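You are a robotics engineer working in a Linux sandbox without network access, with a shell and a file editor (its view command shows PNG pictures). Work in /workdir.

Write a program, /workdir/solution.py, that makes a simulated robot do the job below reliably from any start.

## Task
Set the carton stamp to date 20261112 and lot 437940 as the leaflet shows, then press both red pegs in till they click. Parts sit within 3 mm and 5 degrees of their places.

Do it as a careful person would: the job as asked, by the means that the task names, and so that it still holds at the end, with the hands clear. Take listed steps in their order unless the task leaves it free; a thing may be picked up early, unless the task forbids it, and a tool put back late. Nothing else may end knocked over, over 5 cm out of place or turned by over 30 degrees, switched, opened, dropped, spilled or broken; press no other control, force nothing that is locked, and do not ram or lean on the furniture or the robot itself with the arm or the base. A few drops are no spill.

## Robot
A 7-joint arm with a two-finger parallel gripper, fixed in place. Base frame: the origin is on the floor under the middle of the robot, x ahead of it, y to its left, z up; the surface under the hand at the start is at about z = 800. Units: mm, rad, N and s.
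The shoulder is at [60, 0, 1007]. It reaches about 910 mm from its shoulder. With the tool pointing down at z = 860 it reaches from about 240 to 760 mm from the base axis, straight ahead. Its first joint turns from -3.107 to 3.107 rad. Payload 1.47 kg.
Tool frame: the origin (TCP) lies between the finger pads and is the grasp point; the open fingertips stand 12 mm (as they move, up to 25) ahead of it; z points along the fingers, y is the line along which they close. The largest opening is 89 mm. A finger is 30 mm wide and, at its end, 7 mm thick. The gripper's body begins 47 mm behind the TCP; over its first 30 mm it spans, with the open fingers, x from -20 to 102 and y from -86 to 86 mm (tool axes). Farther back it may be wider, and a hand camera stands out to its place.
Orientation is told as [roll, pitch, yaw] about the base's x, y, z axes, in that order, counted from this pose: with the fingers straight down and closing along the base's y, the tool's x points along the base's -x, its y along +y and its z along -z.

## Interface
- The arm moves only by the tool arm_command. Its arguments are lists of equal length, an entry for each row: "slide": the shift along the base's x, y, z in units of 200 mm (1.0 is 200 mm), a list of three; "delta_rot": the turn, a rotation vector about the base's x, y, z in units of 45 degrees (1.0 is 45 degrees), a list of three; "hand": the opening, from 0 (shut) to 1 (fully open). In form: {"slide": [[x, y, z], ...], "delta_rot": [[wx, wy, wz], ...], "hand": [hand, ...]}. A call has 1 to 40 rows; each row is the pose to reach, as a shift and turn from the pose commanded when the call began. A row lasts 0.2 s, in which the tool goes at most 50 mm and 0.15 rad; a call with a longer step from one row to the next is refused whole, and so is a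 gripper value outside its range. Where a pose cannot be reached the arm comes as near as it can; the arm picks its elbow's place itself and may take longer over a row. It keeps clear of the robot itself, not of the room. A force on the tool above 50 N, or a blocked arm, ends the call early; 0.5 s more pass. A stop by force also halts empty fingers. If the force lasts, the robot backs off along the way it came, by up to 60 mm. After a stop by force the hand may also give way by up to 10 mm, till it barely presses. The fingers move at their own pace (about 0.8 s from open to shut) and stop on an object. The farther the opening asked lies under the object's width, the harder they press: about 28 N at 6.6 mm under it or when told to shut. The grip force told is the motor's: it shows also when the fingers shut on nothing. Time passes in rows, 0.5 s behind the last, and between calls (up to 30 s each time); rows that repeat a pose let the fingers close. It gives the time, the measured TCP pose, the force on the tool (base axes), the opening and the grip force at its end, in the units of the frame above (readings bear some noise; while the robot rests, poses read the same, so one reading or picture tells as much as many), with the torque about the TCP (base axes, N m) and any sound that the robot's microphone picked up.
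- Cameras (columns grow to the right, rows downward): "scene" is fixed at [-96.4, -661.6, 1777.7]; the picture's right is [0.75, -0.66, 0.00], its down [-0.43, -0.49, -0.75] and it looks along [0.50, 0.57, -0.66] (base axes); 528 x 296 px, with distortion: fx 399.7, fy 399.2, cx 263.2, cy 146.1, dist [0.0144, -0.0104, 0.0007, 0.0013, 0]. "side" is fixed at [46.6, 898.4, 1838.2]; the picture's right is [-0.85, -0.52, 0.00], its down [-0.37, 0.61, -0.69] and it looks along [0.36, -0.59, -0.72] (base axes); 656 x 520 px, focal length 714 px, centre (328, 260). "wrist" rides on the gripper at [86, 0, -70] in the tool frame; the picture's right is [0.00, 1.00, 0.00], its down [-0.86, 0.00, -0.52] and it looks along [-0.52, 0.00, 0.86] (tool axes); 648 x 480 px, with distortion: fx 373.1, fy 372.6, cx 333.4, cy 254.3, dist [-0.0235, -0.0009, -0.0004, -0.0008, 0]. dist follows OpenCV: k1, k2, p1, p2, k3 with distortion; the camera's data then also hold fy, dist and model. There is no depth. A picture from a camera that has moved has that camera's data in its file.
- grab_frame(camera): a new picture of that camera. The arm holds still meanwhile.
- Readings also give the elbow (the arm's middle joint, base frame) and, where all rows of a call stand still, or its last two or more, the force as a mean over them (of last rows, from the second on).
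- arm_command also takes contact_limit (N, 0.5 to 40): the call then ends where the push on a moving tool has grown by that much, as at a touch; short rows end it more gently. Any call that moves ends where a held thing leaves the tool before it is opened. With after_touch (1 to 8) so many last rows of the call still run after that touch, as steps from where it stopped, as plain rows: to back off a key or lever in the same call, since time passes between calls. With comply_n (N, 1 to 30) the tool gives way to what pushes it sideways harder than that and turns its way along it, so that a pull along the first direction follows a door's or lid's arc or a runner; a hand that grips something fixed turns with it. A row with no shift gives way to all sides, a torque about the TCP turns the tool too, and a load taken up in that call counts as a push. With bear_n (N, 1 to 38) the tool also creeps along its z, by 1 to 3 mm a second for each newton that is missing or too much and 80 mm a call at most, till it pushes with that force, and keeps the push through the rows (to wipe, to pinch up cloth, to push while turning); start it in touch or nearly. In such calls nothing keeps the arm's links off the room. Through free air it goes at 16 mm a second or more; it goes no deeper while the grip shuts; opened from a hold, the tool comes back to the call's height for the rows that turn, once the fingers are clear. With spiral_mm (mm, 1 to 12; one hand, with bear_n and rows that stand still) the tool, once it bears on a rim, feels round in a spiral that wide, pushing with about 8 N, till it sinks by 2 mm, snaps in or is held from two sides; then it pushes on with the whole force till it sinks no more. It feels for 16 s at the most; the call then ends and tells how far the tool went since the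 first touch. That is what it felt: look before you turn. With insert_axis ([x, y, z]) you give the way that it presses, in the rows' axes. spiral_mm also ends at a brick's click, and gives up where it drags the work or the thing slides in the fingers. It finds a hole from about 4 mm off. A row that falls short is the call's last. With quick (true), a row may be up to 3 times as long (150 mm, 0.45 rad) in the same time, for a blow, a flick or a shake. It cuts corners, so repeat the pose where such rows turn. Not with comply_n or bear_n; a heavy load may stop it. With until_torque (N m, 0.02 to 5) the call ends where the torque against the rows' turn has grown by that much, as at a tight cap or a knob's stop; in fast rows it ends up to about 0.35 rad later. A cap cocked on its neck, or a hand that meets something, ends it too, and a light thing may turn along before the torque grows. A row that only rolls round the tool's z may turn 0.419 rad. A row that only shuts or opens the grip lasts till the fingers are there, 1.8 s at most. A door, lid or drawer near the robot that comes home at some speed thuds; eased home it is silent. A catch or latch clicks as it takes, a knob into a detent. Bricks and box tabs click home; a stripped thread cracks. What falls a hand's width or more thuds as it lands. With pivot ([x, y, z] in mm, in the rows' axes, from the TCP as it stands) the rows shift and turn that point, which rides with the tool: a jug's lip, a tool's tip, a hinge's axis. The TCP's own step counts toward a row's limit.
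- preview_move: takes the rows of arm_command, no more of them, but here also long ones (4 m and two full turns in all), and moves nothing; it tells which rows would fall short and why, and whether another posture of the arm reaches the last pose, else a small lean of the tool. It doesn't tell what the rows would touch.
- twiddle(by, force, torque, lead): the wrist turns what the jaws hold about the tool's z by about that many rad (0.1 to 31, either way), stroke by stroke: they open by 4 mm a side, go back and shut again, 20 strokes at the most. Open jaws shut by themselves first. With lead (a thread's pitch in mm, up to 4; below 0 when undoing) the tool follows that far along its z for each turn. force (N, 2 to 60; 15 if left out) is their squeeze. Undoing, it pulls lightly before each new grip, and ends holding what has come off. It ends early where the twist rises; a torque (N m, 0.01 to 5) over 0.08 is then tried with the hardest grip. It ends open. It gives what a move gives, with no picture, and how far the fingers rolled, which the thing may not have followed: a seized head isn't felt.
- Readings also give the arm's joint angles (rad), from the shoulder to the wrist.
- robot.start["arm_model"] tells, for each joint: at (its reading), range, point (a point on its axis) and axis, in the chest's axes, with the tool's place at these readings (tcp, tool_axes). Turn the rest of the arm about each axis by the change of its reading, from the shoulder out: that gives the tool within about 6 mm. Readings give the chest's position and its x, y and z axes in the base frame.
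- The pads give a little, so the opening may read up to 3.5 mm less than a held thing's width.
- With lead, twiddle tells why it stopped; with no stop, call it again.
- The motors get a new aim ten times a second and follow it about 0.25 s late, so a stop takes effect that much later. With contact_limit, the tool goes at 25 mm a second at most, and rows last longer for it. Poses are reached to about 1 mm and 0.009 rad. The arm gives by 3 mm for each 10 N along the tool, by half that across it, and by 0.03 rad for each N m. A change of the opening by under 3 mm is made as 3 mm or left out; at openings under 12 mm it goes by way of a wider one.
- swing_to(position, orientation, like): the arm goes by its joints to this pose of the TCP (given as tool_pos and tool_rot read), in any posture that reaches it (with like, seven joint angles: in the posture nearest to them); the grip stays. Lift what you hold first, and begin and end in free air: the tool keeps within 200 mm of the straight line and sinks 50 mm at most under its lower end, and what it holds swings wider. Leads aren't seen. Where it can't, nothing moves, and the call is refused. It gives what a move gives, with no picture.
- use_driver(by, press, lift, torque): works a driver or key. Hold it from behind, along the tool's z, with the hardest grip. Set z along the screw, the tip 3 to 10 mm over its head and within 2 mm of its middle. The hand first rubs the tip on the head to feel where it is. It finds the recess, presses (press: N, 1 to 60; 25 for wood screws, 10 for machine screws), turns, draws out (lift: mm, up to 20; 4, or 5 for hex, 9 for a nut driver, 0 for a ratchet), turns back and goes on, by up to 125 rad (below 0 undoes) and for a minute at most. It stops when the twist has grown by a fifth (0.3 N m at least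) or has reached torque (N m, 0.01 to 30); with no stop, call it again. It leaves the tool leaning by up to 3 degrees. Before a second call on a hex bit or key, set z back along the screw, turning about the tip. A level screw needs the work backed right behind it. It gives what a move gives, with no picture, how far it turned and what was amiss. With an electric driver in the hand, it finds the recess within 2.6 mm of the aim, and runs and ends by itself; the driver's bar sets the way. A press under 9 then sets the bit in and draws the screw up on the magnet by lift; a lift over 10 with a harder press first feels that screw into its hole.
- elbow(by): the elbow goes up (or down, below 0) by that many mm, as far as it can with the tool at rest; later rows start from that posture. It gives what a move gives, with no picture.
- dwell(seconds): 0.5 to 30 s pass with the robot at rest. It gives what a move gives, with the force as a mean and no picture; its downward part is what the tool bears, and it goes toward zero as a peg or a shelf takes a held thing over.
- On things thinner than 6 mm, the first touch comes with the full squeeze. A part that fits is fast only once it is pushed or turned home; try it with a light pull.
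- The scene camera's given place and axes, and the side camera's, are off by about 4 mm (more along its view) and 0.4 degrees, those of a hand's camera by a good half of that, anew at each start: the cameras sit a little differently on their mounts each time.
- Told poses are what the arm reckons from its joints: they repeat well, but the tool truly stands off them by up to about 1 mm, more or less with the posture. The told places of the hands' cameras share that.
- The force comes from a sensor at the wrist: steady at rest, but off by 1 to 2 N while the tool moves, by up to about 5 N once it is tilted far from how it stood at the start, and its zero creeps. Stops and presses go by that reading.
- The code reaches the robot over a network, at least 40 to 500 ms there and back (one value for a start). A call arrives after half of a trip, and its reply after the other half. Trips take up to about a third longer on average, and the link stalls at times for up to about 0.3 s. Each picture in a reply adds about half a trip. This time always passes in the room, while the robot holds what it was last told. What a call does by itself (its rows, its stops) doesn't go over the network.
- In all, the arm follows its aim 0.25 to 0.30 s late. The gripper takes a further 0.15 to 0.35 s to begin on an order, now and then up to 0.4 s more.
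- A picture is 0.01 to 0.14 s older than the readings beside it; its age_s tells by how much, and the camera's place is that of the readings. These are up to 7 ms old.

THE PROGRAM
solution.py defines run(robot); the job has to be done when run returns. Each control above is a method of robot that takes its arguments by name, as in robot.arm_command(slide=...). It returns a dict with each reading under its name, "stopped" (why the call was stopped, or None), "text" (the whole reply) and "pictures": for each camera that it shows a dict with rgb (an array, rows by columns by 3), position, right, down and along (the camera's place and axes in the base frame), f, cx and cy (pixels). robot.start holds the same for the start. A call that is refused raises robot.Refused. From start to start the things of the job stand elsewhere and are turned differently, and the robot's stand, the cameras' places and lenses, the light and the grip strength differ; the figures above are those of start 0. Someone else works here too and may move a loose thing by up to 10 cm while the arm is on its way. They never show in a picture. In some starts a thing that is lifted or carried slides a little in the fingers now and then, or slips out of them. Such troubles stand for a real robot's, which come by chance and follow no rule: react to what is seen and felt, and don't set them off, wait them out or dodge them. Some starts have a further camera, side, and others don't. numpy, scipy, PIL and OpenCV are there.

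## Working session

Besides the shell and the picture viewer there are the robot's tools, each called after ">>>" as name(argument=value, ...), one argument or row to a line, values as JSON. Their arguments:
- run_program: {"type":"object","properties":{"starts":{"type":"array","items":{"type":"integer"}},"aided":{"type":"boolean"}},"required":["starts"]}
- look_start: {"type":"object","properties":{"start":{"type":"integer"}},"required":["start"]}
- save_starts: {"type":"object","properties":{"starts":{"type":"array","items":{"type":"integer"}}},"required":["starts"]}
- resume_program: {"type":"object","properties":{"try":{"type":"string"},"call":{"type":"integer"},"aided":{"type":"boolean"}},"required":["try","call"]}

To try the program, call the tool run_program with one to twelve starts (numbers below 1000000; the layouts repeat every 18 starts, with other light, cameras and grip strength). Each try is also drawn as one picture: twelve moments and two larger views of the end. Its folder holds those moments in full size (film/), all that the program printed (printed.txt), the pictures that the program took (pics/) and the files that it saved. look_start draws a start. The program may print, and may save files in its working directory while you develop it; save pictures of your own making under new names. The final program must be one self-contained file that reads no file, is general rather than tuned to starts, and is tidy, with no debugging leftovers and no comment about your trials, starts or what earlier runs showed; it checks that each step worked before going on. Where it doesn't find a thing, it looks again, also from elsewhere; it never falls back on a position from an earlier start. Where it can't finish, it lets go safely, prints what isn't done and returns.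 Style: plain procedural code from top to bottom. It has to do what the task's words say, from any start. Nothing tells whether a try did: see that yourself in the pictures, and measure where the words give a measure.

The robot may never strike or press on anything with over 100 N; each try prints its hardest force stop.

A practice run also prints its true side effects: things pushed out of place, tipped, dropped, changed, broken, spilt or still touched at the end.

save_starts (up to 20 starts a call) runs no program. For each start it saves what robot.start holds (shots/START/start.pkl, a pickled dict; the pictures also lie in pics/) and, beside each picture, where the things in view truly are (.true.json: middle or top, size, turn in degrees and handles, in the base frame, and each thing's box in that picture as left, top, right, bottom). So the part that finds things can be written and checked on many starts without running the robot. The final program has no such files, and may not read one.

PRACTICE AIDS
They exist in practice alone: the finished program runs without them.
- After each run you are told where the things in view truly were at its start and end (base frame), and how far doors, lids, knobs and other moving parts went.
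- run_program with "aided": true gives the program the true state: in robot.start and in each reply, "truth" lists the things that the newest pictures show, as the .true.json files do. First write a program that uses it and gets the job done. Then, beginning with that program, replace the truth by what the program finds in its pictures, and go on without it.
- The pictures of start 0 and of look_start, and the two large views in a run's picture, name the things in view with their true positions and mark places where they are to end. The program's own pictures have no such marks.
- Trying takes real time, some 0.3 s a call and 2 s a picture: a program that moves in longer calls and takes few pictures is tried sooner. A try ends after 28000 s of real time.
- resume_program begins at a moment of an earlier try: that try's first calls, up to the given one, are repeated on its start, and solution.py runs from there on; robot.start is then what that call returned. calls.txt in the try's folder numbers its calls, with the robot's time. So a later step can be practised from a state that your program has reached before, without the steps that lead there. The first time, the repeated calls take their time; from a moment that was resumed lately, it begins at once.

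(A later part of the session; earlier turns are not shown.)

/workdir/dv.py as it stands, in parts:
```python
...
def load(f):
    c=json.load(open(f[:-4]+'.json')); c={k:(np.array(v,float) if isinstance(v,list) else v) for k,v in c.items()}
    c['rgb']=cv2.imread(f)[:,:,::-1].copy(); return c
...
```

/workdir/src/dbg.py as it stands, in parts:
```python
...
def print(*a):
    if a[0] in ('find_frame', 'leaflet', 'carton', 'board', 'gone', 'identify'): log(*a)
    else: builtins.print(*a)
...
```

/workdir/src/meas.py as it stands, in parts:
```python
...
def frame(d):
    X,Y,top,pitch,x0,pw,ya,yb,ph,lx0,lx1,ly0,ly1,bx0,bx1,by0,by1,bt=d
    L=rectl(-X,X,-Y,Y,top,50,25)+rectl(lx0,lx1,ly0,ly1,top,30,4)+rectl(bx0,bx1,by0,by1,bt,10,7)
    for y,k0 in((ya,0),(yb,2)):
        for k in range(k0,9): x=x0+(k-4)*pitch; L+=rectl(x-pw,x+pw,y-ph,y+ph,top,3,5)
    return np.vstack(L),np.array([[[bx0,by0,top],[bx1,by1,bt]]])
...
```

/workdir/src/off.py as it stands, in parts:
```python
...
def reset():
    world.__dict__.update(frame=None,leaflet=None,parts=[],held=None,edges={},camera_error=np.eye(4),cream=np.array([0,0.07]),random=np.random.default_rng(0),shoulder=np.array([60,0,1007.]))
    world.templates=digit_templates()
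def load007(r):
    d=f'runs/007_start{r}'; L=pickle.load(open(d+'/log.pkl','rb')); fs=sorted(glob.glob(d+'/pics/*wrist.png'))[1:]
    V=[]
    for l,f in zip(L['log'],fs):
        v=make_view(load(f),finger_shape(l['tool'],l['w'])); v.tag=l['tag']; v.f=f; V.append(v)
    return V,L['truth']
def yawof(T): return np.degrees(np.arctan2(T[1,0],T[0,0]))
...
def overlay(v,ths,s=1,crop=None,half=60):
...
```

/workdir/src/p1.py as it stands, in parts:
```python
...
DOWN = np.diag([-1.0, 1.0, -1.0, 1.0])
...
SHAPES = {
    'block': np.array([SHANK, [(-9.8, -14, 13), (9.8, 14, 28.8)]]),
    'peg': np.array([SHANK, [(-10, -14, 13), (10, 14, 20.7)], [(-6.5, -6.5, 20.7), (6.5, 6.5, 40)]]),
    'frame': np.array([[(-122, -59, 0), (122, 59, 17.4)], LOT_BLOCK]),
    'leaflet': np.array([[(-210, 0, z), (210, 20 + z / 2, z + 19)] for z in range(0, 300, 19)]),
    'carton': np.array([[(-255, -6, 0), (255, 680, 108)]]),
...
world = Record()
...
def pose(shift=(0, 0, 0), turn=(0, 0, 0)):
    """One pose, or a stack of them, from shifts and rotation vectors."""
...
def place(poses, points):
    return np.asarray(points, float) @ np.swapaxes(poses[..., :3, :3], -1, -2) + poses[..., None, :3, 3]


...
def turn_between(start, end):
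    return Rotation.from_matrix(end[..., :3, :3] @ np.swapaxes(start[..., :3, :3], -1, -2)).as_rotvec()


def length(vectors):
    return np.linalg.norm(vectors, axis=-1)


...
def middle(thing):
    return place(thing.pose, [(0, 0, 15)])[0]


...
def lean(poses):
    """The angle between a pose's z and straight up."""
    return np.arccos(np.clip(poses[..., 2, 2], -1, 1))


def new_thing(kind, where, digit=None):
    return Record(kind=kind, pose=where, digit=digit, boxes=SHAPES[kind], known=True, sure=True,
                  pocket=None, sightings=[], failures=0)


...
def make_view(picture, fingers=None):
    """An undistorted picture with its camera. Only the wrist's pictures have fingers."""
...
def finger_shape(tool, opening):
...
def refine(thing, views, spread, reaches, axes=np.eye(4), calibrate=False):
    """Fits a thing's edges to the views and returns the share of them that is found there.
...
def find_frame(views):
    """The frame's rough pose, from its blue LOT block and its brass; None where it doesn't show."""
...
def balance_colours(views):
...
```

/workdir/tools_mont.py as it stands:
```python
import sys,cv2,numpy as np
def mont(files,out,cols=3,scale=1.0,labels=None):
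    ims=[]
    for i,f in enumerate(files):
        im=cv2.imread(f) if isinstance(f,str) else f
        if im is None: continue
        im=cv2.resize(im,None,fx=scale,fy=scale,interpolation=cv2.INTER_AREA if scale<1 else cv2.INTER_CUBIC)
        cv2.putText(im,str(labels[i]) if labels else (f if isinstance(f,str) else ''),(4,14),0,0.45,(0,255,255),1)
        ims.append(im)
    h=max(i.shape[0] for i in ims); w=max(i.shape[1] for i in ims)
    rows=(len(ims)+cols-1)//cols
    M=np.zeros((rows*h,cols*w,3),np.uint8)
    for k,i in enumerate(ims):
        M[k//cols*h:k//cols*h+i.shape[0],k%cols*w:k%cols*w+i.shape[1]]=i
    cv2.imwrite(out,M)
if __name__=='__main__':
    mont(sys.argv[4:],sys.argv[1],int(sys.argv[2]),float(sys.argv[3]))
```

View /workdir/runs/009_start0/pics/045_wrist.png

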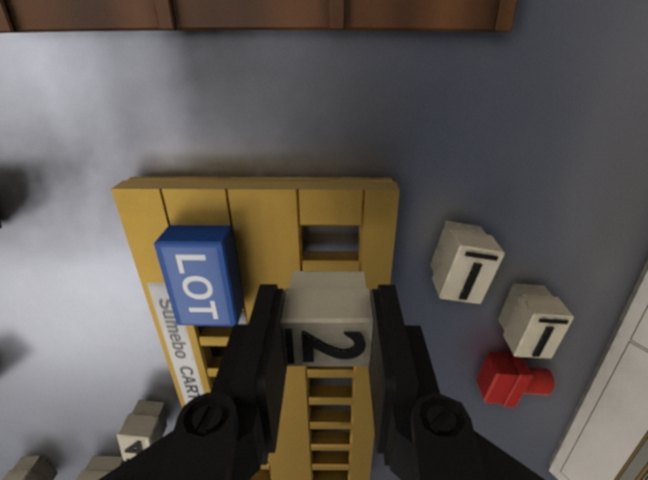

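```bash
cd /workdir && cat > src/t5.py <<'EOF'
exec(open('/workdir/src/off.py').read())
from tools_mont import mont
d='runs/009_start0'; reset()
fs=sorted(glob.glob(d+'/pics/*wrist.png'))
p0=load(fs[0]); 
import pickle
st=pickle.load(open('shots/0/start.pkl','rb'))
tool0=pose(st['tool_pos'], Rotation.from_euler('xyz', st['tool_rot']).as_rotvec()) @ DOWN
world.mount=np.linalg.inv(tool0)@make_view(p0).pose
print(world.mount.round(3))
def V(f,w):
    v=make_view(load(f)); v.tool=v.pose@np.linalg.inv(world.mount); v.fingers=finger_shape(v.tool,w); return v
vs=[V(f,14) for f in fs[1:14]]
world.frame=new_thing('frame',find_frame(vs[:9])); balance_colours(vs[:9])
refine(world.frame, vs[:9], (5, 5, 0, 0, 0, 0.03), (9, 7, 5, 4, 3, 2), calibrate=True)
print(refine(world.frame, vs, (3, 3, 0, 0, 0, 0.02), (7, 5, 4, 3, 2, 1.5), calibrate=True))
print(world.frame.pose[:3,3],yawof(world.frame.pose),world.camera_error[:3,3],np.degrees(turn_between(np.eye(4),world.camera_error)))
pickle.dump((world.frame.pose,world.camera_error,world.mount,world.cream),open('view/c9.pkl','wb'))
ims=[]
for n in (45,51,106,123):
    v=V(d+f'/pics/{n:03d}_wrist.png',27.9)
    g=pose((0,0,1.3-25.1)); 
    b=new_thing('block',np.eye(4),'2' if n<110 else '0'); world.parts=[b]
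    best=None
    for q in (0,2):
      for ang in ([0] if n<100 else [-20,20] if n<110 else [-10,10]):
        gp=pose(SHAPES['block'][1].mean(0),(0,0,q*np.pi/2))@pose(turn=(0,np.radians(ang),0))@DOWN@pose((0,0,1.3-25.1))
        b.pose=v.tool@np.linalg.inv(gp)
        if lean(b.pose)<0.1 and length(turn_between(b.pose,world.frame.pose))<0.3: best=b.pose
    b.pose=best
    print(n,v.tool[:3,3].round(1),place(np.linalg.inv(world.frame.pose),[b.pose[:3,3]]).round(1))
    ims.append(overlay(v,[b,world.frame],4,middle(b)-(0,0,10),95))
mont(ims,'view/a.png',2,1,[45,51,106,123])
EOF
python3 src/t5.py; grep -n "true\|frame" runs/009_start0/printed.txt | head
```

```text
[[ 1.0000e-03 -8.5600e-01 -5.1700e-01  8.5057e+01]
 [ 1.0000e+00  1.0000e-03  0.0000e+00  9.7000e-01]
 [ 0.0000e+00 -5.1700e-01  8.5600e-01 -7.0770e+01]
 [ 0.0000e+00  0.0000e+00  0.0000e+00  1.0000e+00]]
find_frame [627.  38.] 7.46 9
0.7414408723401799
[627.39137393  40.02966943 800.        ] -90.01363743286858 [0.94241091 2.23029814 2.89715789] [-0.11562942  0.05040799 -0.0944794 ]
45 [658.2 136.  891.7] [[-95.9  30.7  47. ]]
51 [658.1 137.  895.1] [[-97.5  30.8  50.4]]
106 [657.9 129.8 895.4] [[-99.3  30.2  52.4]]Traceback (most recent call last):
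  File "/workdir/src/t5.py", line 31, in <module>
    print(n,v.tool[:3,3].round(1),place(np.linalg.inv(world.frame.pose),[b.pose[:3,3]]).round(1))
                                                                         ~~~~~~^^^^^^
TypeError: 'NoneType' object is not subscriptable
```

View /workdir/view/a.png

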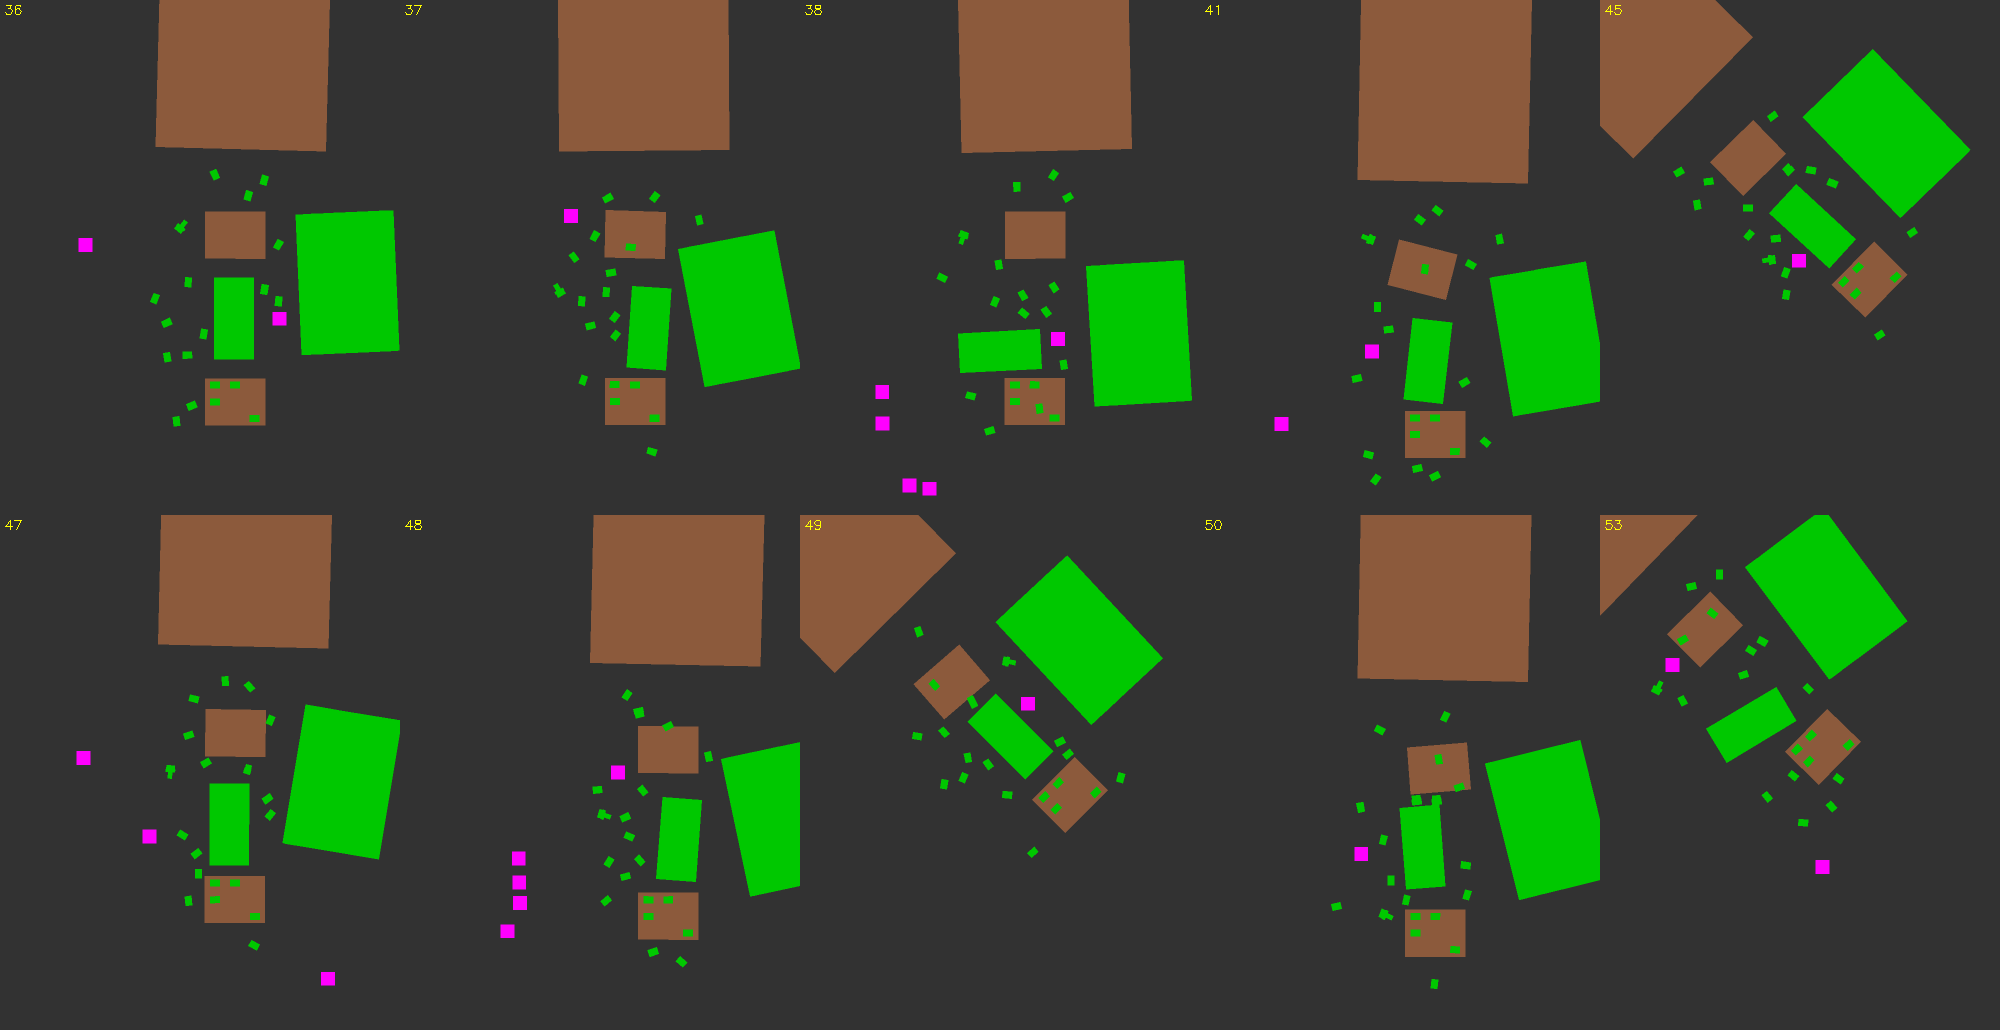

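```bash
cd /workdir && cat > src/t6.py <<'EOF'
exec(open('/workdir/src/off.py').read())
reset()
for s in (0,1,2,3,36):
    st=pickle.load(open(f'shots/{s}/start.pkl','rb'))
    tool0=pose(st['tool_pos'], Rotation.from_euler('xyz', st['tool_rot']).as_rotvec()) @ DOWN
    m=np.linalg.inv(tool0)@make_view(st['pictures']['wrist']).pose
    print(s,st['tool_pos'],st['tool_rot'],st['pictures']['wrist']['position'],m[:3,3].round(2))
print(open('runs/009_start0/pics/000_wrist.json').read())
for r in (36,37):
    V,T=load007(r)
    for v in V[:12]:
        m=np.linalg.inv(v.fingers.pose)@v.pose
        print(r,v.tag,m[:3,3].round(2),np.degrees(Rotation.from_matrix(m[:3,:3]).as_euler('xyz')).round(2))
EOF
python3 src/t6.py; grep -n "def \|tool" runs/007_start36/solution.py | head -60
```

```text
0 [390.9, 248.3, 1118.6] [0.0, -0.002, 0.002] [ 305.7  249.1 1189.2] [ 85.06   0.97 -70.77]
1 [392.0, 363.3, 1101.8] [0.0, 0.0, 0.002] [ 306.7  364.  1172.5] [ 85.3    0.87 -70.7 ]
2 [407.6, -219.0, 1088.2] [0.0, 0.0, 0.0] [ 322.4 -217.8 1158.9] [ 85.2   1.2 -70.7]
3 [378.5, 100.2, 1111.2] [0.0, 0.0, 0.002] [ 293.4  101.1 1181.7] [ 85.1    1.07 -70.5 ]
36 [388.3, -54.6, 1141.7] [0.0, 0.0, 0.0] [ 303.   -53.4 1212.5] [ 85.3   1.2 -70.8]
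{"position": [305.7, 249.1, 1189.2], "right": [-0.0026, 1.0, -0.0001], "down": [0.8551, 0.0023, 0.5185], "along": [0.5185, 0.0013, -0.8551], "f": 373.1, "cx": 333.4, "cy": 254.3, "fy": 372.6, "dist": [-0.0235, -0.0009, -0.0004, -0.0008, 0], "model": "radial", "age_s": 0.039}
36 survey [ 86.33   0.85 -71.04] [-3.114e+01 -2.000e-02  9.001e+01]
36 survey [ 85.15   0.57 -70.76] [-31.2  -0.   89.9]
36 survey [ 85.82   0.6  -70.49] [-31.1   -0.11  89.87]
36 survey [ 85.43   0.77 -70.66] [-3.112e+01  1.000e-02  9.007e+01]
36 survey [ 85.85   0.52 -70.35] [-31.14   0.13  89.99]
36 survey [ 83.69   0.72 -71.31] [-3.125e+01 -6.000e-02  9.015e+01]
36 survey [ 84.73   1.63 -71.12] [-3.163e+01 -3.000e-02  9.009e+01]
36 survey [ 84.56   1.2  -70.7 ] [-31.14  -0.    90.  ]
36 survey [ 85.88   0.86 -70.5 ] [-31.23  -0.    89.9 ]
36 frame [ 85.88   0.59 -70.34] [-3.116e+01 -8.000e-02  8.989e+01]
36 frame [ 84.88   0.52 -70.54] [-31.19  -0.11  89.93]
36 frame [ 85.01   0.78 -70.66] [-3.102e+01 -1.000e-02  8.987e+01]
37 survey [ 84.65   1.12 -70.27] [-31.28  -0.14  90.08]
37 survey [ 85.28   1.35 -70.31] [-3.110e+01 -9.000e-02  9.006e+01]
37 survey [ 85.24   1.26 -70.35] [-3.097e+01 -7.000e-02  9.010e+01]
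37 survey [ 85.05   0.94 -70.64] [-3.095e+01 -5.000e-02  9.005e+01]
37 survey [ 85.14   1.07 -70.27] [-3.101e+01 -5.000e-02  9.002e+01]
37 survey [ 84.2    0.56 -71.2 ] [-3.116e+01 -3.000e-02  9.017e+01]
37 survey [ 85.11   0.89 -70.36] [-31.07  -0.16  90.06]
37 survey [ 85.66   1.   -70.07] [-3.121e+01 -9.000e-02  9.008e+01]
37 survey [ 85.22   0.73 -70.68] [-3.117e+01 -5.000e-02  9.002e+01]
37 frame [ 86.23   0.78 -70.33] [-3.100e+01 -8.000e-02  8.995e+01]
37 frame [ 85.27   0.87 -70.54] [-3.097e+01 -6.000e-02  9.003e+01]
37 frame [ 85.01   1.21 -70.75] [-31.11   0.1   90.01]
6:def pose(p=(0,0,0),w=(0,0,0)):
8:def apply(T,P): return P@T[:3,:3].T+T[:3,3]
9:def rotvec(R): return Rotation.from_matrix(R).as_rotvec()
10:def forward(Q):
18:def inverse(T):
33:def note(o):
34:    S.reply=o; S.tool=pose(o['tool_pos'],Rotation.from_euler('xyz',o['tool_rot']).as_rotvec())@DOWN; return o
35:def init(robot):
38:    S.arm=SimpleNamespace(at=np.array(m['at']),axis=a/np.linalg.norm(a,axis=1)[:,None],point=m['point']+c,tcp=m['tcp']+c,axes=Rotation.from_matrix(np.array(m['tool_axes']).T).as_matrix())
39:def follow(way,step=45,**k):
40:    rows=[]; a=S.tool
47:    base=S.tool
52:        if o['stopped'] or np.linalg.norm(S.tool[:3,3]-base[:3,3])>5:
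55:def raised(T,dz): return pose((0,0,dz))@T
56:def travel(T,z=0):
57:    a=raised(S.tool,max(0,z-S.tool[2,3])); b=raised(T,max(0,z-T[2,3]))
62:    way=([a] if a[2,3]>S.tool[2,3]+1 else [])+list(F[1:-1])+[b]+([T] if b[2,3]>T[2,3]+1 else [])
65:def viewpose(c,az,tilt,spin=0):
68:def lookat(t,dist,az,tilt,spin=0):
70:def snap(tag,cam='wrist'):
71:    p=S.robot.grab_frame(camera=cam)['pictures'][cam]; p=dict(p); p.pop('rgb'); p['tag']=tag; p['w']=S.reply['grip_width']; p['tool']=S.tool; S.log.append(p)
72:def run(robot):
```

```bash
cd /workdir && sed -i 's/for n in (45,51,106,123):/for n in (45,51,106,132):/; s/\[45,51,106,123\]/[45,51,106,132]/' src/t5.py && python3 src/t5.py
```

```text
[[ 1.0000e-03 -8.5600e-01 -5.1700e-01  8.5057e+01]
 [ 1.0000e+00  1.0000e-03  0.0000e+00  9.7000e-01]
 [ 0.0000e+00 -5.1700e-01  8.5600e-01 -7.0770e+01]
 [ 0.0000e+00  0.0000e+00  0.0000e+00  1.0000e+00]]
find_frame [627.  38.] 7.46 9
0.7414408723401799
[627.39137393  40.02966943 800.        ] -90.01363743286858 [0.94241091 2.23029814 2.89715789] [-0.11562942  0.05040799 -0.0944794 ]
45 [658.2 136.  891.7] [[-95.9  30.7  47. ]]
51 [658.1 137.  895.1] [[-97.5  30.8  50.4]]
106 [657.9 129.8 895.4] [[-99.3  30.2  52.4]]
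132 [657.5 108.  895.3] [[-72.2  30.2  51. ]]
```

View /workdir/view/a.png

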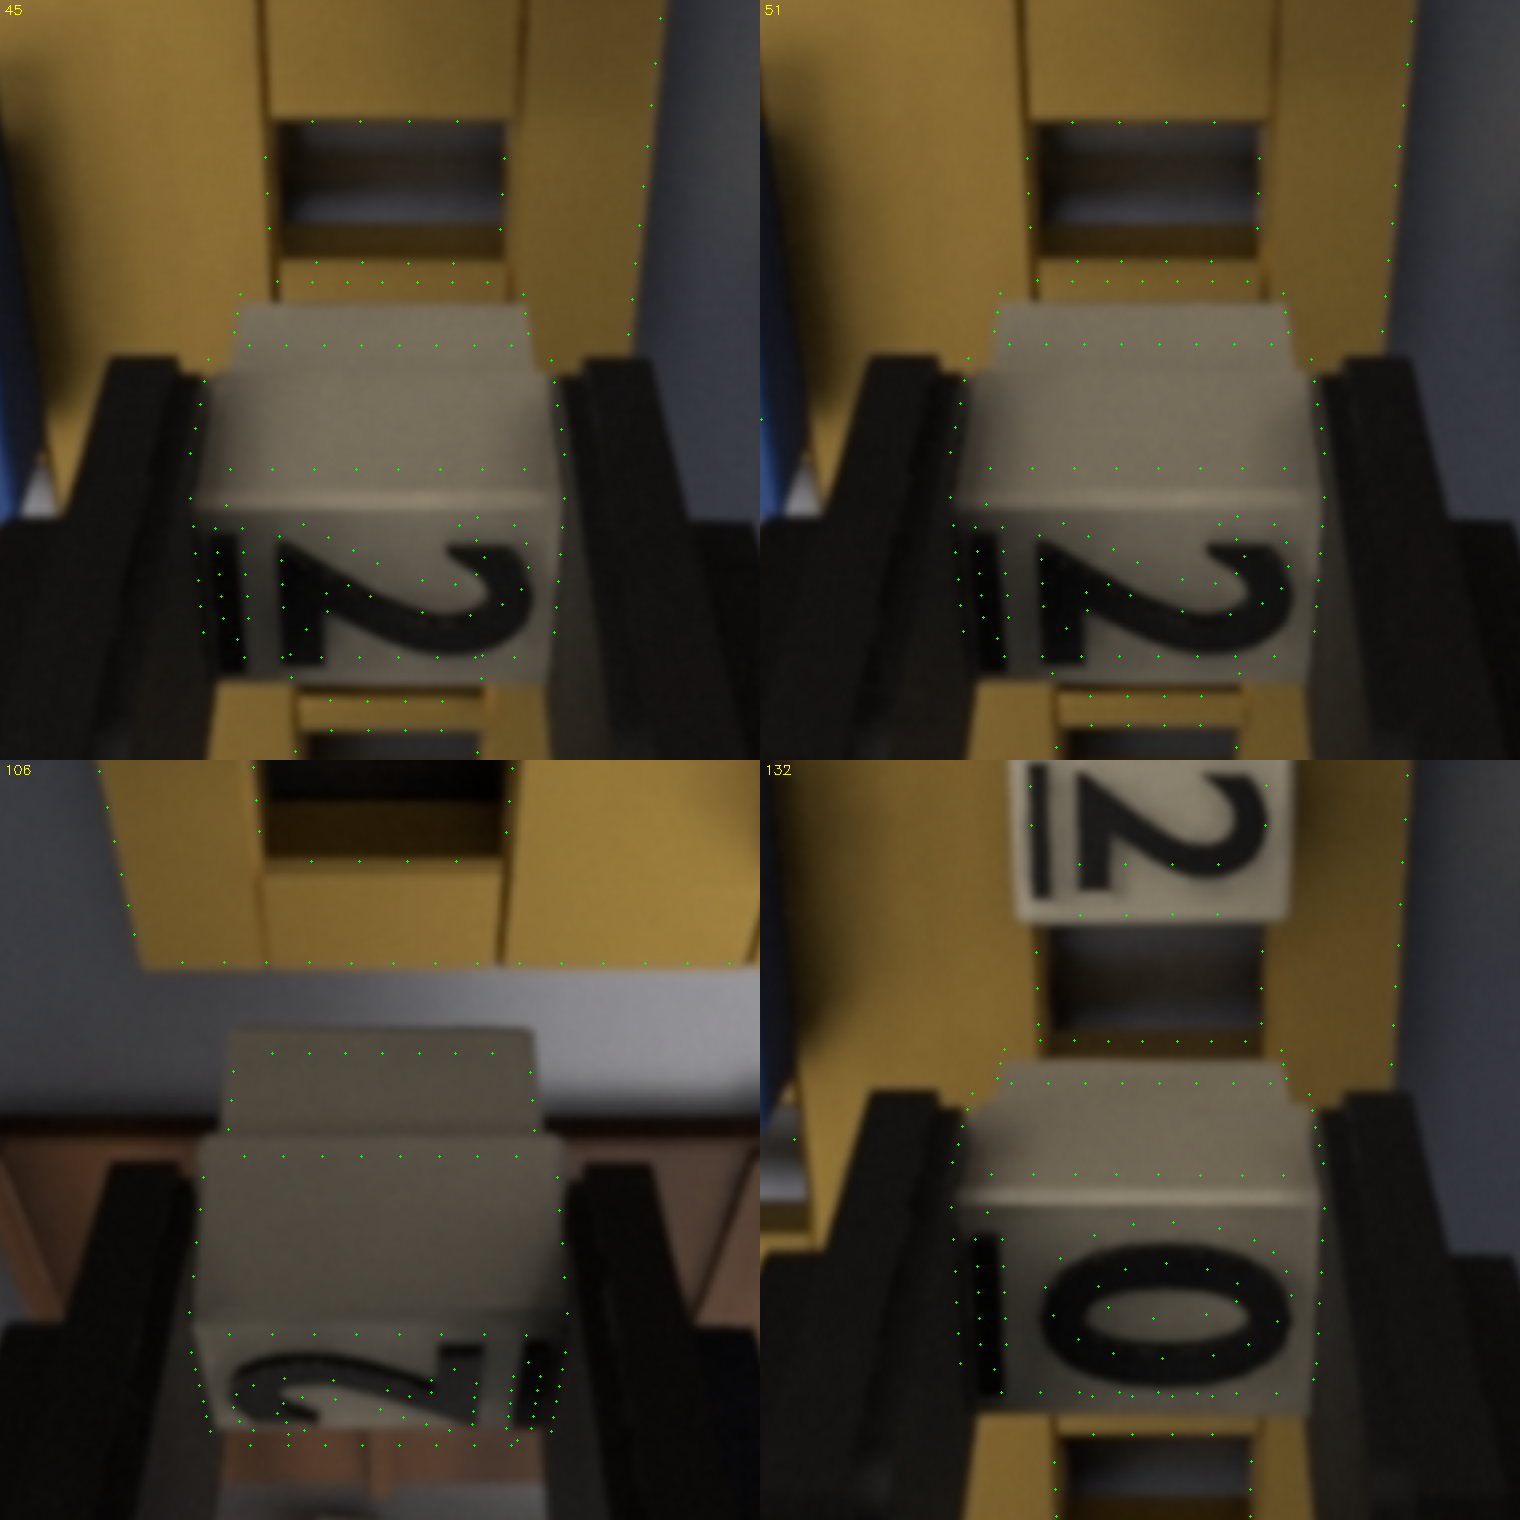

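```bash
cd /workdir && cat > src/t7.py <<'EOF'
exec(open('/workdir/src/off.py').read())
from tools_mont import mont
d='runs/009_start0'; reset()
F,world.camera_error,world.mount,world.cream=pickle.load(open('view/c9.pkl','rb'))
world.frame=new_thing('frame',F)
def V(f,w):
    v=make_view(load(f)); v.tool=v.pose@np.linalg.inv(world.mount); v.fingers=finger_shape(v.tool,w); return v
ims=[]
for n,dg,ang,dep in ((45,'2',0,6),(106,'2',20,3.5),(132,'0',10,3.5),(64,'2',0,6)):
    v=V(d+f'/pics/{n:03d}_wrist.png',27.9)
    b=new_thing('block',np.eye(4),dg); world.parts=[b]
    best=None
    for q in (0,2):
      for a in (ang,-ang):
        gp=pose(SHAPES['block'][1].mean(0),(0,0,q*np.pi/2))@pose(turn=(0,np.radians(a),0))@DOWN@pose((0,0,dep-25.1))
        b.pose=v.tool@np.linalg.inv(gp)
        if lean(b.pose)<0.1 and length(turn_between(b.pose,world.frame.pose))<0.3: best=b.pose
    b.pose=best
    print(n,v.tool[:3,3].round(1),place(np.linalg.inv(world.frame.pose),[b.pose[:3,3]]).round(1))
    s=refine(b,[v],(1.5,0.7,0,0,0,0),(5,3,2,1.5),v.tool)
    print(s,(np.linalg.inv(v.tool)@b.pose)[:3,3]-(np.linalg.inv(v.tool)@best)[:3,3])
    ims.append(overlay(v,[b],6,middle(b),70))
mont(ims,'view/a.png',2,1,[45,106,132,64])
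EOF
python3 src/t7.py
```

```text
45 [658.2 136.  891.7] [[-95.9  30.8  51.7]]
0.536281494376123 [0.57449549 0.16589221 0.        ]
106 [657.9 129.8 895.4] [[-98.5  30.3  54.5]]
0.17324128306960282 [ 6.75041160e-02  1.77007061e-01 -1.13686838e-13]
132 [657.5 108.  895.3] [[-71.8  30.2  53.2]]
0.41137630607006975 [-0.51714905 -0.11258072  0.        ]
64 [658.7 138.7 895.6] [[-96.7  31.5  55.7]]
0.4228236287443379 [ 7.64979005e-01  1.60760131e-01 -1.13686838e-13]
```

View /workdir/view/a.png

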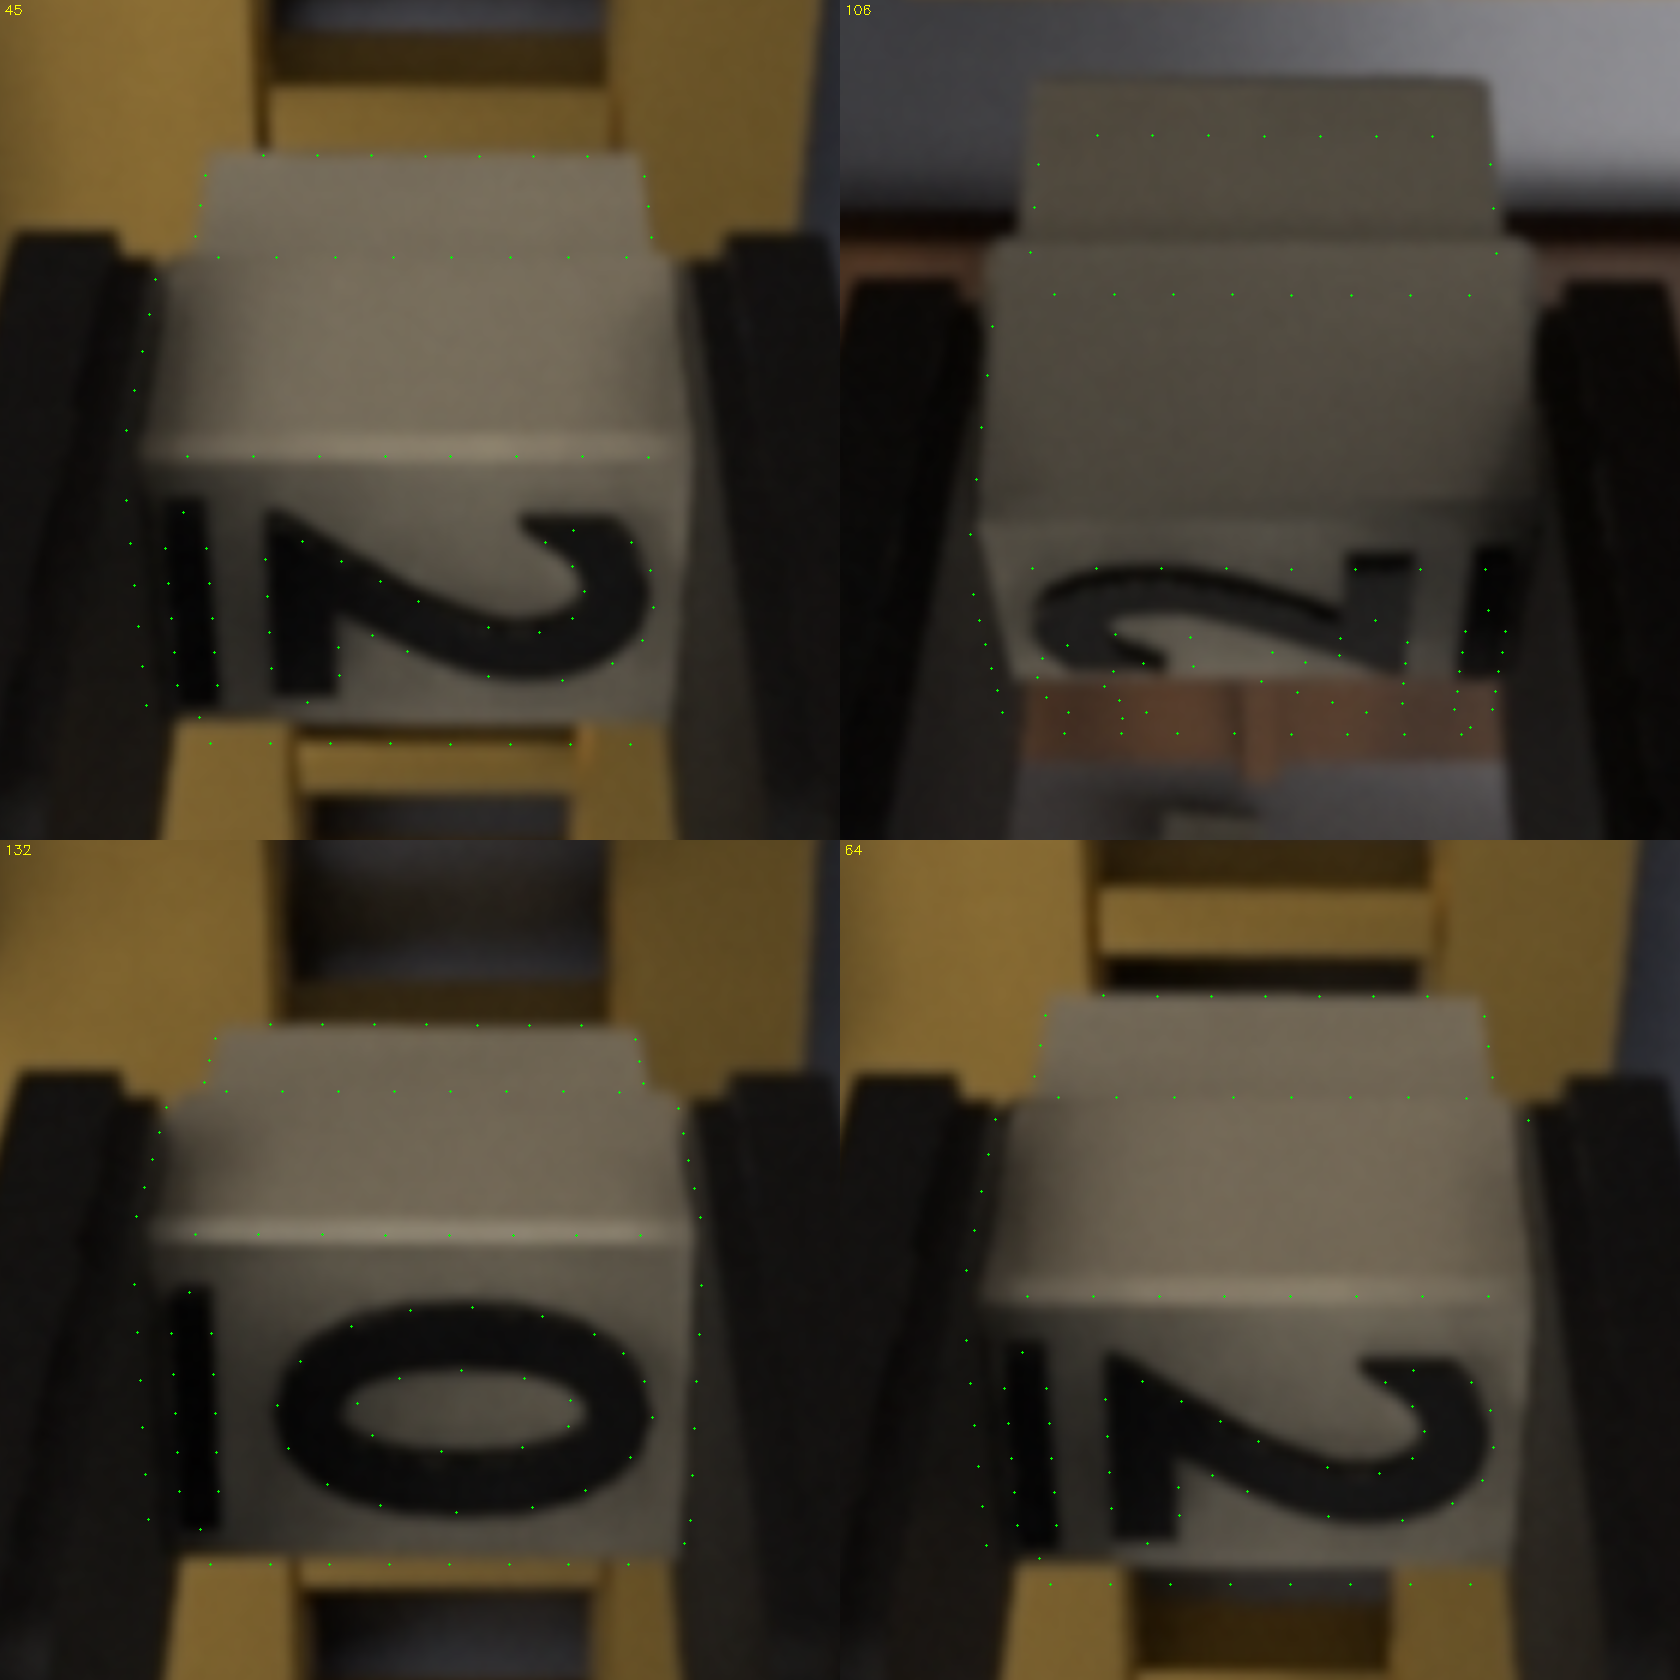

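```bash
cd /workdir && cat src/t2.py; python3 - <<'EOF'
import pickle,numpy as np
c=pickle.load(open('/workdir/view/cal.pkl','rb'))
for k,v in (c.items() if isinstance(c,dict) else enumerate(c)):
    print(k,[np.round(x[:3,3],1) for x in v if isinstance(x,np.ndarray) and x.shape==(4,4)])
EOF
grep -h " frame \[" runs/009*/trace.txt
```

```text
exec(open('/workdir/src/off.py').read())
from tools_mont import mont
def process(r):
    reset(); V,truth=load007(r); sv=[v for v in V if v.tag=='survey']; fv=[v for v in V if v.tag=='frame']
    t0=time.time(); F=find_frame(sv); world.frame=new_thing('frame',F); balance_colours(sv)
    q=refine(world.frame,sv+fv,(5,5,0,0,0,0.03),(9,7,5,4,3,2,1.5),calibrate=True)
    print('frame',world.frame.pose[:2,3].round(1),round(yawof(world.frame.pose),1),truth[0]['centre'],truth[0]['yaw'],round(q,2),world.camera_error[:3,3].round(1),np.degrees(turn_between(np.eye(4),world.camera_error)).round(2),world.cream.round(3),round(time.time()-t0,1))
    find_furniture(sv); t1=time.time(); notice(sv); t2=time.time(); print('times',round(t1-t0,1),round(t2-t1,1),round(time.time()-t2,1))
    return V,truth
names='zero one two three four five six seven eight nine'.split()
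if __name__=='__main__':
  ims=[];crops=[]
  for r in map(int,sys.argv[1:]):
    V,truth=process(r); o=[]
    for p in world.parts:
        c=middle(p); t=min(truth,key=lambda t:length(c-t['centre'])); d=c-t['centre']
        if p.known:
            if length(d)<15: o.append(f"{p.digit}{'' if names[int(p.digit)] in t['name'] else ' WRONG'} d{d.round(0).astype(int).tolist()} y{(yawof(p.pose)-t['yaw']+180)%360-180:.0f} t{tiltof(p.pose):.0f}/{t['tilt']} q{p.quality:.2f} s{p.score:.2f} n{len(p.sightings)}")
            else: o.append(f"[{p.digit} z{c[2]:.0f} q{p.quality:.2f}]")
        else: o.append(f"?{p.kind}{c[:2].round()} {length(d):.0f}")
    print(r,len(world.parts),' | '.join(x for x in o if x[0]=='?' or 'WRONG' in x or '/0' not in x and x[0]!='['));
    for tag in sorted({v.tag for v in V if v.tag[:4]=='part'}):
        t=truth[int(tag[4:])]; p=min(world.parts,key=lambda p:length(middle(p)-t['centre'])); pv=[v for v in V if v.tag==tag]
        t0=time.time(); ok=identify(p,pv); print('   ',ok,t['name'],t['centre'],t['yaw'],t['tilt'],round(time.time()-t0,1)); crops+=[overlay(v,[p],3,middle(p),50) for v in (pv*2)[:3]]
    print('missed',[(t['name'],t['centre']) for t in truth[1:] if min(length(middle(p)-t['centre']) for p in world.parts)>15])
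    im=np.zeros(MAP_SIZE[::-1]+(3,),np.uint8)+50
    for t in world.furniture+things():
        for b in t.boxes: cv2.fillConvexPoly(im,cv2.convexHull(((place(t.pose,corners(b))[:,:2]-MAP_CORNER)/MAP_CELL).astype(np.int32)),(60,90,140) if t.kind in('board','carton') else (0,200,0) if t.known else (255,0,255))
    ims.append(np.ascontiguousarray(im[300:1330,150:950][::-1]))
  mont(ims,'view/a.png',5,0.5,labels=sys.argv[1:])
  mont(crops,'view/b.png',9,0.7)
runs/007_start36 []
runs/007_start37 []
runs/007_start38 []
runs/007_start41 []
runs/007_start45 []
runs/007_start47 []
runs/007_start48 []
runs/007_start49 []
runs/007_start50 []
runs/007_start53 []
47s L13 frame [627.4  40. ] 0.74 [0.9 2.2 2.9] [0.07 0.15]
38s L13 frame [637.5 115.4] 0.74 [-3.1 -0.6 -1.5] [0.01 0.05]
```

```bash
cd /workdir && cat > src/t8.py <<'EOF'
exec(open('/workdir/src/off.py').read())
out={}
for r in (36,37,38,41,45,47,48,49,50,53):
    reset(); V,truth=load007(r); sv=[v for v in V if v.tag=='survey']; fv=[v for v in V if v.tag=='frame']
    F=find_frame(sv); world.frame=new_thing('frame',F); balance_colours(sv)
    q=refine(world.frame,sv+fv,(5,5,0,0,0,0.03),(9,7,5,4,3,2,1.5),calibrate=True)
    print(r,world.frame.pose[:2,3].round(1),truth[0]['centre'],round(q,2),world.camera_error[:3,3].round(1),np.degrees(turn_between(np.eye(4),world.camera_error)).round(2))
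    out[r]=(world.frame.pose,world.camera_error,world.cream)
pickle.dump(out,open('view/cal2.pkl','wb'))
print(np.mean([o[1][:3,3] for o in out.values()],0),np.std([o[1][:3,3] for o in out.values()],0))
EOF
python3 src/t8.py | grep -v find_frame
```

```text
36 [626.8  39.6] [627.0, 40.0, 817.0] 0.81 [-1.4 -1.4  0.8] [0.06 0.12 0.11]
37 [672.2  10.4] [673.0, 10.0, 817.0] 0.7 [-0.3  2.1  0.3] [ 0.22 -0.11 -0.13]
38 [525.1 -58.5] [526.0, -59.0, 817.0] 0.78 [-0.8 -2.7  1.5] [-0.42 -0.14  0.3 ]
41 [608.6 -87.7] [609.0, -88.0, 817.0] 0.78 [-0.2 -1.6  1.5] [-0.38  0.26  0.08]
45 [562.8 316. ] [565.0, 316.0, 817.0] 0.84 [-2.4  0.1 -0.5] [ 0.17  0.28 -0.17]
47 [612.9  66.8] [613.0, 66.0, 817.0] 0.83 [-3.5  1.8  0.7] [ 0.16  0.01 -0.03]
48 [762.6  21.6] [763.0, 21.0, 817.0] 0.83 [-2.  -1.5 -0. ] [-0.06 -0.1  -0.39]
49 [556.4 330.3] [556.0, 330.0, 817.0] 0.84 [-2.7  0.8 -2. ] [ 0.1  -0.07  0.  ]
50 [593.   -1.2] [592.0, -2.0, 817.0] 0.76 [-5.2  0.  -0. ] [ 0.15  0.05 -0.02]
53 [379.1 365.4] [380.0, 365.0, 817.0] 0.77 [-0.4 -1.4  1.5] [-0.08  0.36  0.05]
[-1.87589606 -0.36675194  0.37244772] [1.52758467 1.52512847 1.03859018]
```

```bash
cd /workdir && cat runs/009_start3/trace.txt | sed 's/stopped in row \([0-9]*\): the force on the tool changed by as much as was asked; the commanded pose now lies on the row.s line, as far along as the tool got/TOUCH\1/g' | grep -v "SHORT TOUCH" | cut -c1-170 | tail -50; cat runs/009_start3/printed.txt | head -5
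```

```text
319s L52 SHORT None [1.  2.2 9.5] [-4.7, 1.3, 12.6] [0.443, 0.649, -0.26, 1.478, 0.23, 1.025, 1.655]
319s L52 in (30.5, 2) [1.  2.2 8. ] [-4.7, 1.3, 12.6] None lean 2 ['stops so far: 1, the hardest at 50 N']
320s L52 SHORT None [-1.1 -2.7 -9.1] [0.0, 0.2, -0.1] [0.442, 0.616, -0.269, 1.442, 0.213, 1.107, 1.662]
321s L53 grip 0.65 1 [ 0.1 -0.  -0.1] [ 0.  -0.   0.1]
321s L53 frame 0.72 [-0.2 -0.1  0.6]
325s L53 SHORT None [0.8 2.3 9.4] [-6.4, 1.2, 13.7] [0.44, 0.656, -0.257, 1.464, 0.229, 1.038, 1.658]
325s L53 in (30.5, 2) [0.8 2.3 7.9] [-6.4, 1.2, 13.7] None lean 2 ['stops so far: 1, the hardest at 50 N']
326s L53 SHORT None [-0.5 -2.7 -8.5] [-0.1, 0.1, 0.0] [0.442, 0.613, -0.267, 1.447, 0.208, 1.098, 1.656]
328s L54 grip 0.69 1 [-0. -0. -0.] [-0.   0.   0.1]
328s L54 frame 0.73 [-0.   0.1  1.2]
332s L54 SHORT None [0.7 2.2 9. ] [-4.1, 1.8, 12.7] [0.442, 0.651, -0.255, 1.475, 0.222, 1.026, 1.651]
332s L54 in (30.5, 2) [0.7 2.2 7.5] [-4.1, 1.8, 12.7] None lean 2 ['stops so far: 1, the hardest at 50 N']
334s L54 SHORT None [-0.  -2.9 -9.4] [0.0, 0.2, 0.0] [0.438, 0.621, -0.264, 1.431, 0.206, 1.114, 1.656]
336s L55 grip 0.63 1 [-0.  0.  0.] [ 0.1  0.1 -0.1]
339s L55 down [-0.2 -0.3 -1.8] [0.0, 0.0, 0.0] lean 2 0
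343s L56 changed
345s L57 take 2 0.71 [-0.  0.  0.] z 800.0 lean 0 open 41
356s L58 grip 0.58 45 [-3.4  0.3  3.2] [-0.1 -3.3  0.3]
356s L58 frame 0.66 [-0.6 -0.9  1. ]
362s L58 in (30.5, 2) [1.1 0.3 8.4] [-0.7, 0.2, 0.8] TOUCH8 lean 3 ['stops so far: 1, the hardest at 50 N', "TOUCH8"]
365s L59 grip 0.55 45 [ 0.5  0.1 -0.5] [-0.2  0.1  0.1]
365s L59 frame 0.64 [ 0.1 -0.1  1. ]
371s L59 in (30.5, 2) [0.7 0.3 9. ] [-0.9, 0.3, 0.9] TOUCH8 lean 3 ['stops so far: 1, the hardest at 50 N', "TOUCH8"]
374s L60 grip 0.54 45 [ 0.   0.1 -0.4] [-0.3 -0.5  0. ]
374s L60 frame 0.67 [-0.   0.4  0.9]
378s L60 SHORT None [ 0.4  0.4 10.6] [-6.4, -0.8, 15.7] [0.325, 0.651, -0.054, 1.443, -0.044, 1.052, 1.843]
378s L60 in (30.5, 2) [0.4 0.4 9.1] [-6.4, -0.8, 15.7] None lean 4 ['stops so far: 1, the hardest at 50 N']
380s L60 SHORT None [ -0.5  -0.5 -10.4] [-0.2, 0.4, -0.3] [0.318, 0.616, -0.051, 1.417, -0.033, 1.115, 1.82]
381s L61 grip 0.6 45 [-0.7 -0.1 -0.5] [ 0.  -1.2 -0.1]
381s L61 frame 0.64 [ 0.1 -0.1  1.1]
387s L61 SHORT None [ 0.8  1.2 10.1] [-5.4, -0.9, 13.7] [0.342, 0.661, -0.066, 1.428, -0.058, 1.07, 1.857]
387s L61 in (30.5, 2) [0.8 1.2 8.6] [-5.4, -0.9, 13.7] None lean 5 ['stops so far: 1, the hardest at 50 N']
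388s L61 SHORT None [ -1.   -1.1 -10.3] [-0.3, 0.1, -0.3] [0.332, 0.623, -0.063, 1.405, -0.045, 1.131, 1.831]
389s L62 grip 0.65 45 [-3.2  0.2  0.3] [-0.1 -7.3 -0.1]
389s L62 frame 0.66 [-0. -0.  1.]
394s L62 SHORT None [0.5 0.7 9.3] [-4.1, -0.5, 12.7] [0.414, 0.698, -0.113, 1.375, -0.152, 1.131, 1.934]
394s L62 in (30.5, 2) [0.5 0.7 7.8] [-4.1, -0.5, 12.7] None lean 12 ['stops so far: 1, the hardest at 50 N']
395s L62 SHORT None [-1.  -1.  -8.5] [-0.3, 0.2, -0.1] [0.414, 0.656, -0.115, 1.353, -0.15, 1.192, 1.911]
399s L63 grip 0.6 1 [ 0.1  0.  -0.1] [-0.1  0.2 -0.1]
401s L64 grip 0.61 45 [ 4.3 -0.  -0.1] [-0.2 10.6  0.1]
401s L64 gone block None [ 440. -110.  814.] [0.]
405s L65 grip 0.61 1 [-0.  0.  0.] [-0.3  0.1  0.1]
409s L66 grip 0.61 1 [-0. -0.  0.] [-0.1 -0.1  0. ]
409s L66 gone block None [500. -83. 814.] [0.]
411s L67 grip 0.6 1 [ 0.1  0.  -0.1] [-0.  -0.1 -0.1]
411s L67 gone block 0 [410.  61. 815.] [0.]
414s L68 grip 0.65 1 [-0. -0. -0.] [ 0.  -0.1 -0. ]
417s L69 grip 0.66 1 [0.  0.1 0. ] [-0.2  0.1 -0. ]
422s L70 grip 0.6 45 [-4.   0.  -0.1] [  0.1 -10.3  -0.2]
422s L70 gone block None [ 440. -100.  814.] [0.]
Stopped: no free place was found to put a part down
Not done: block 2 in pocket 3 of the date row.
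Not done: block 6 in pocket 4 of the date row.
Not done: block 1 in pocket 5 of the date row.
Not done: block 1 in pocket 6 of the date row.
```

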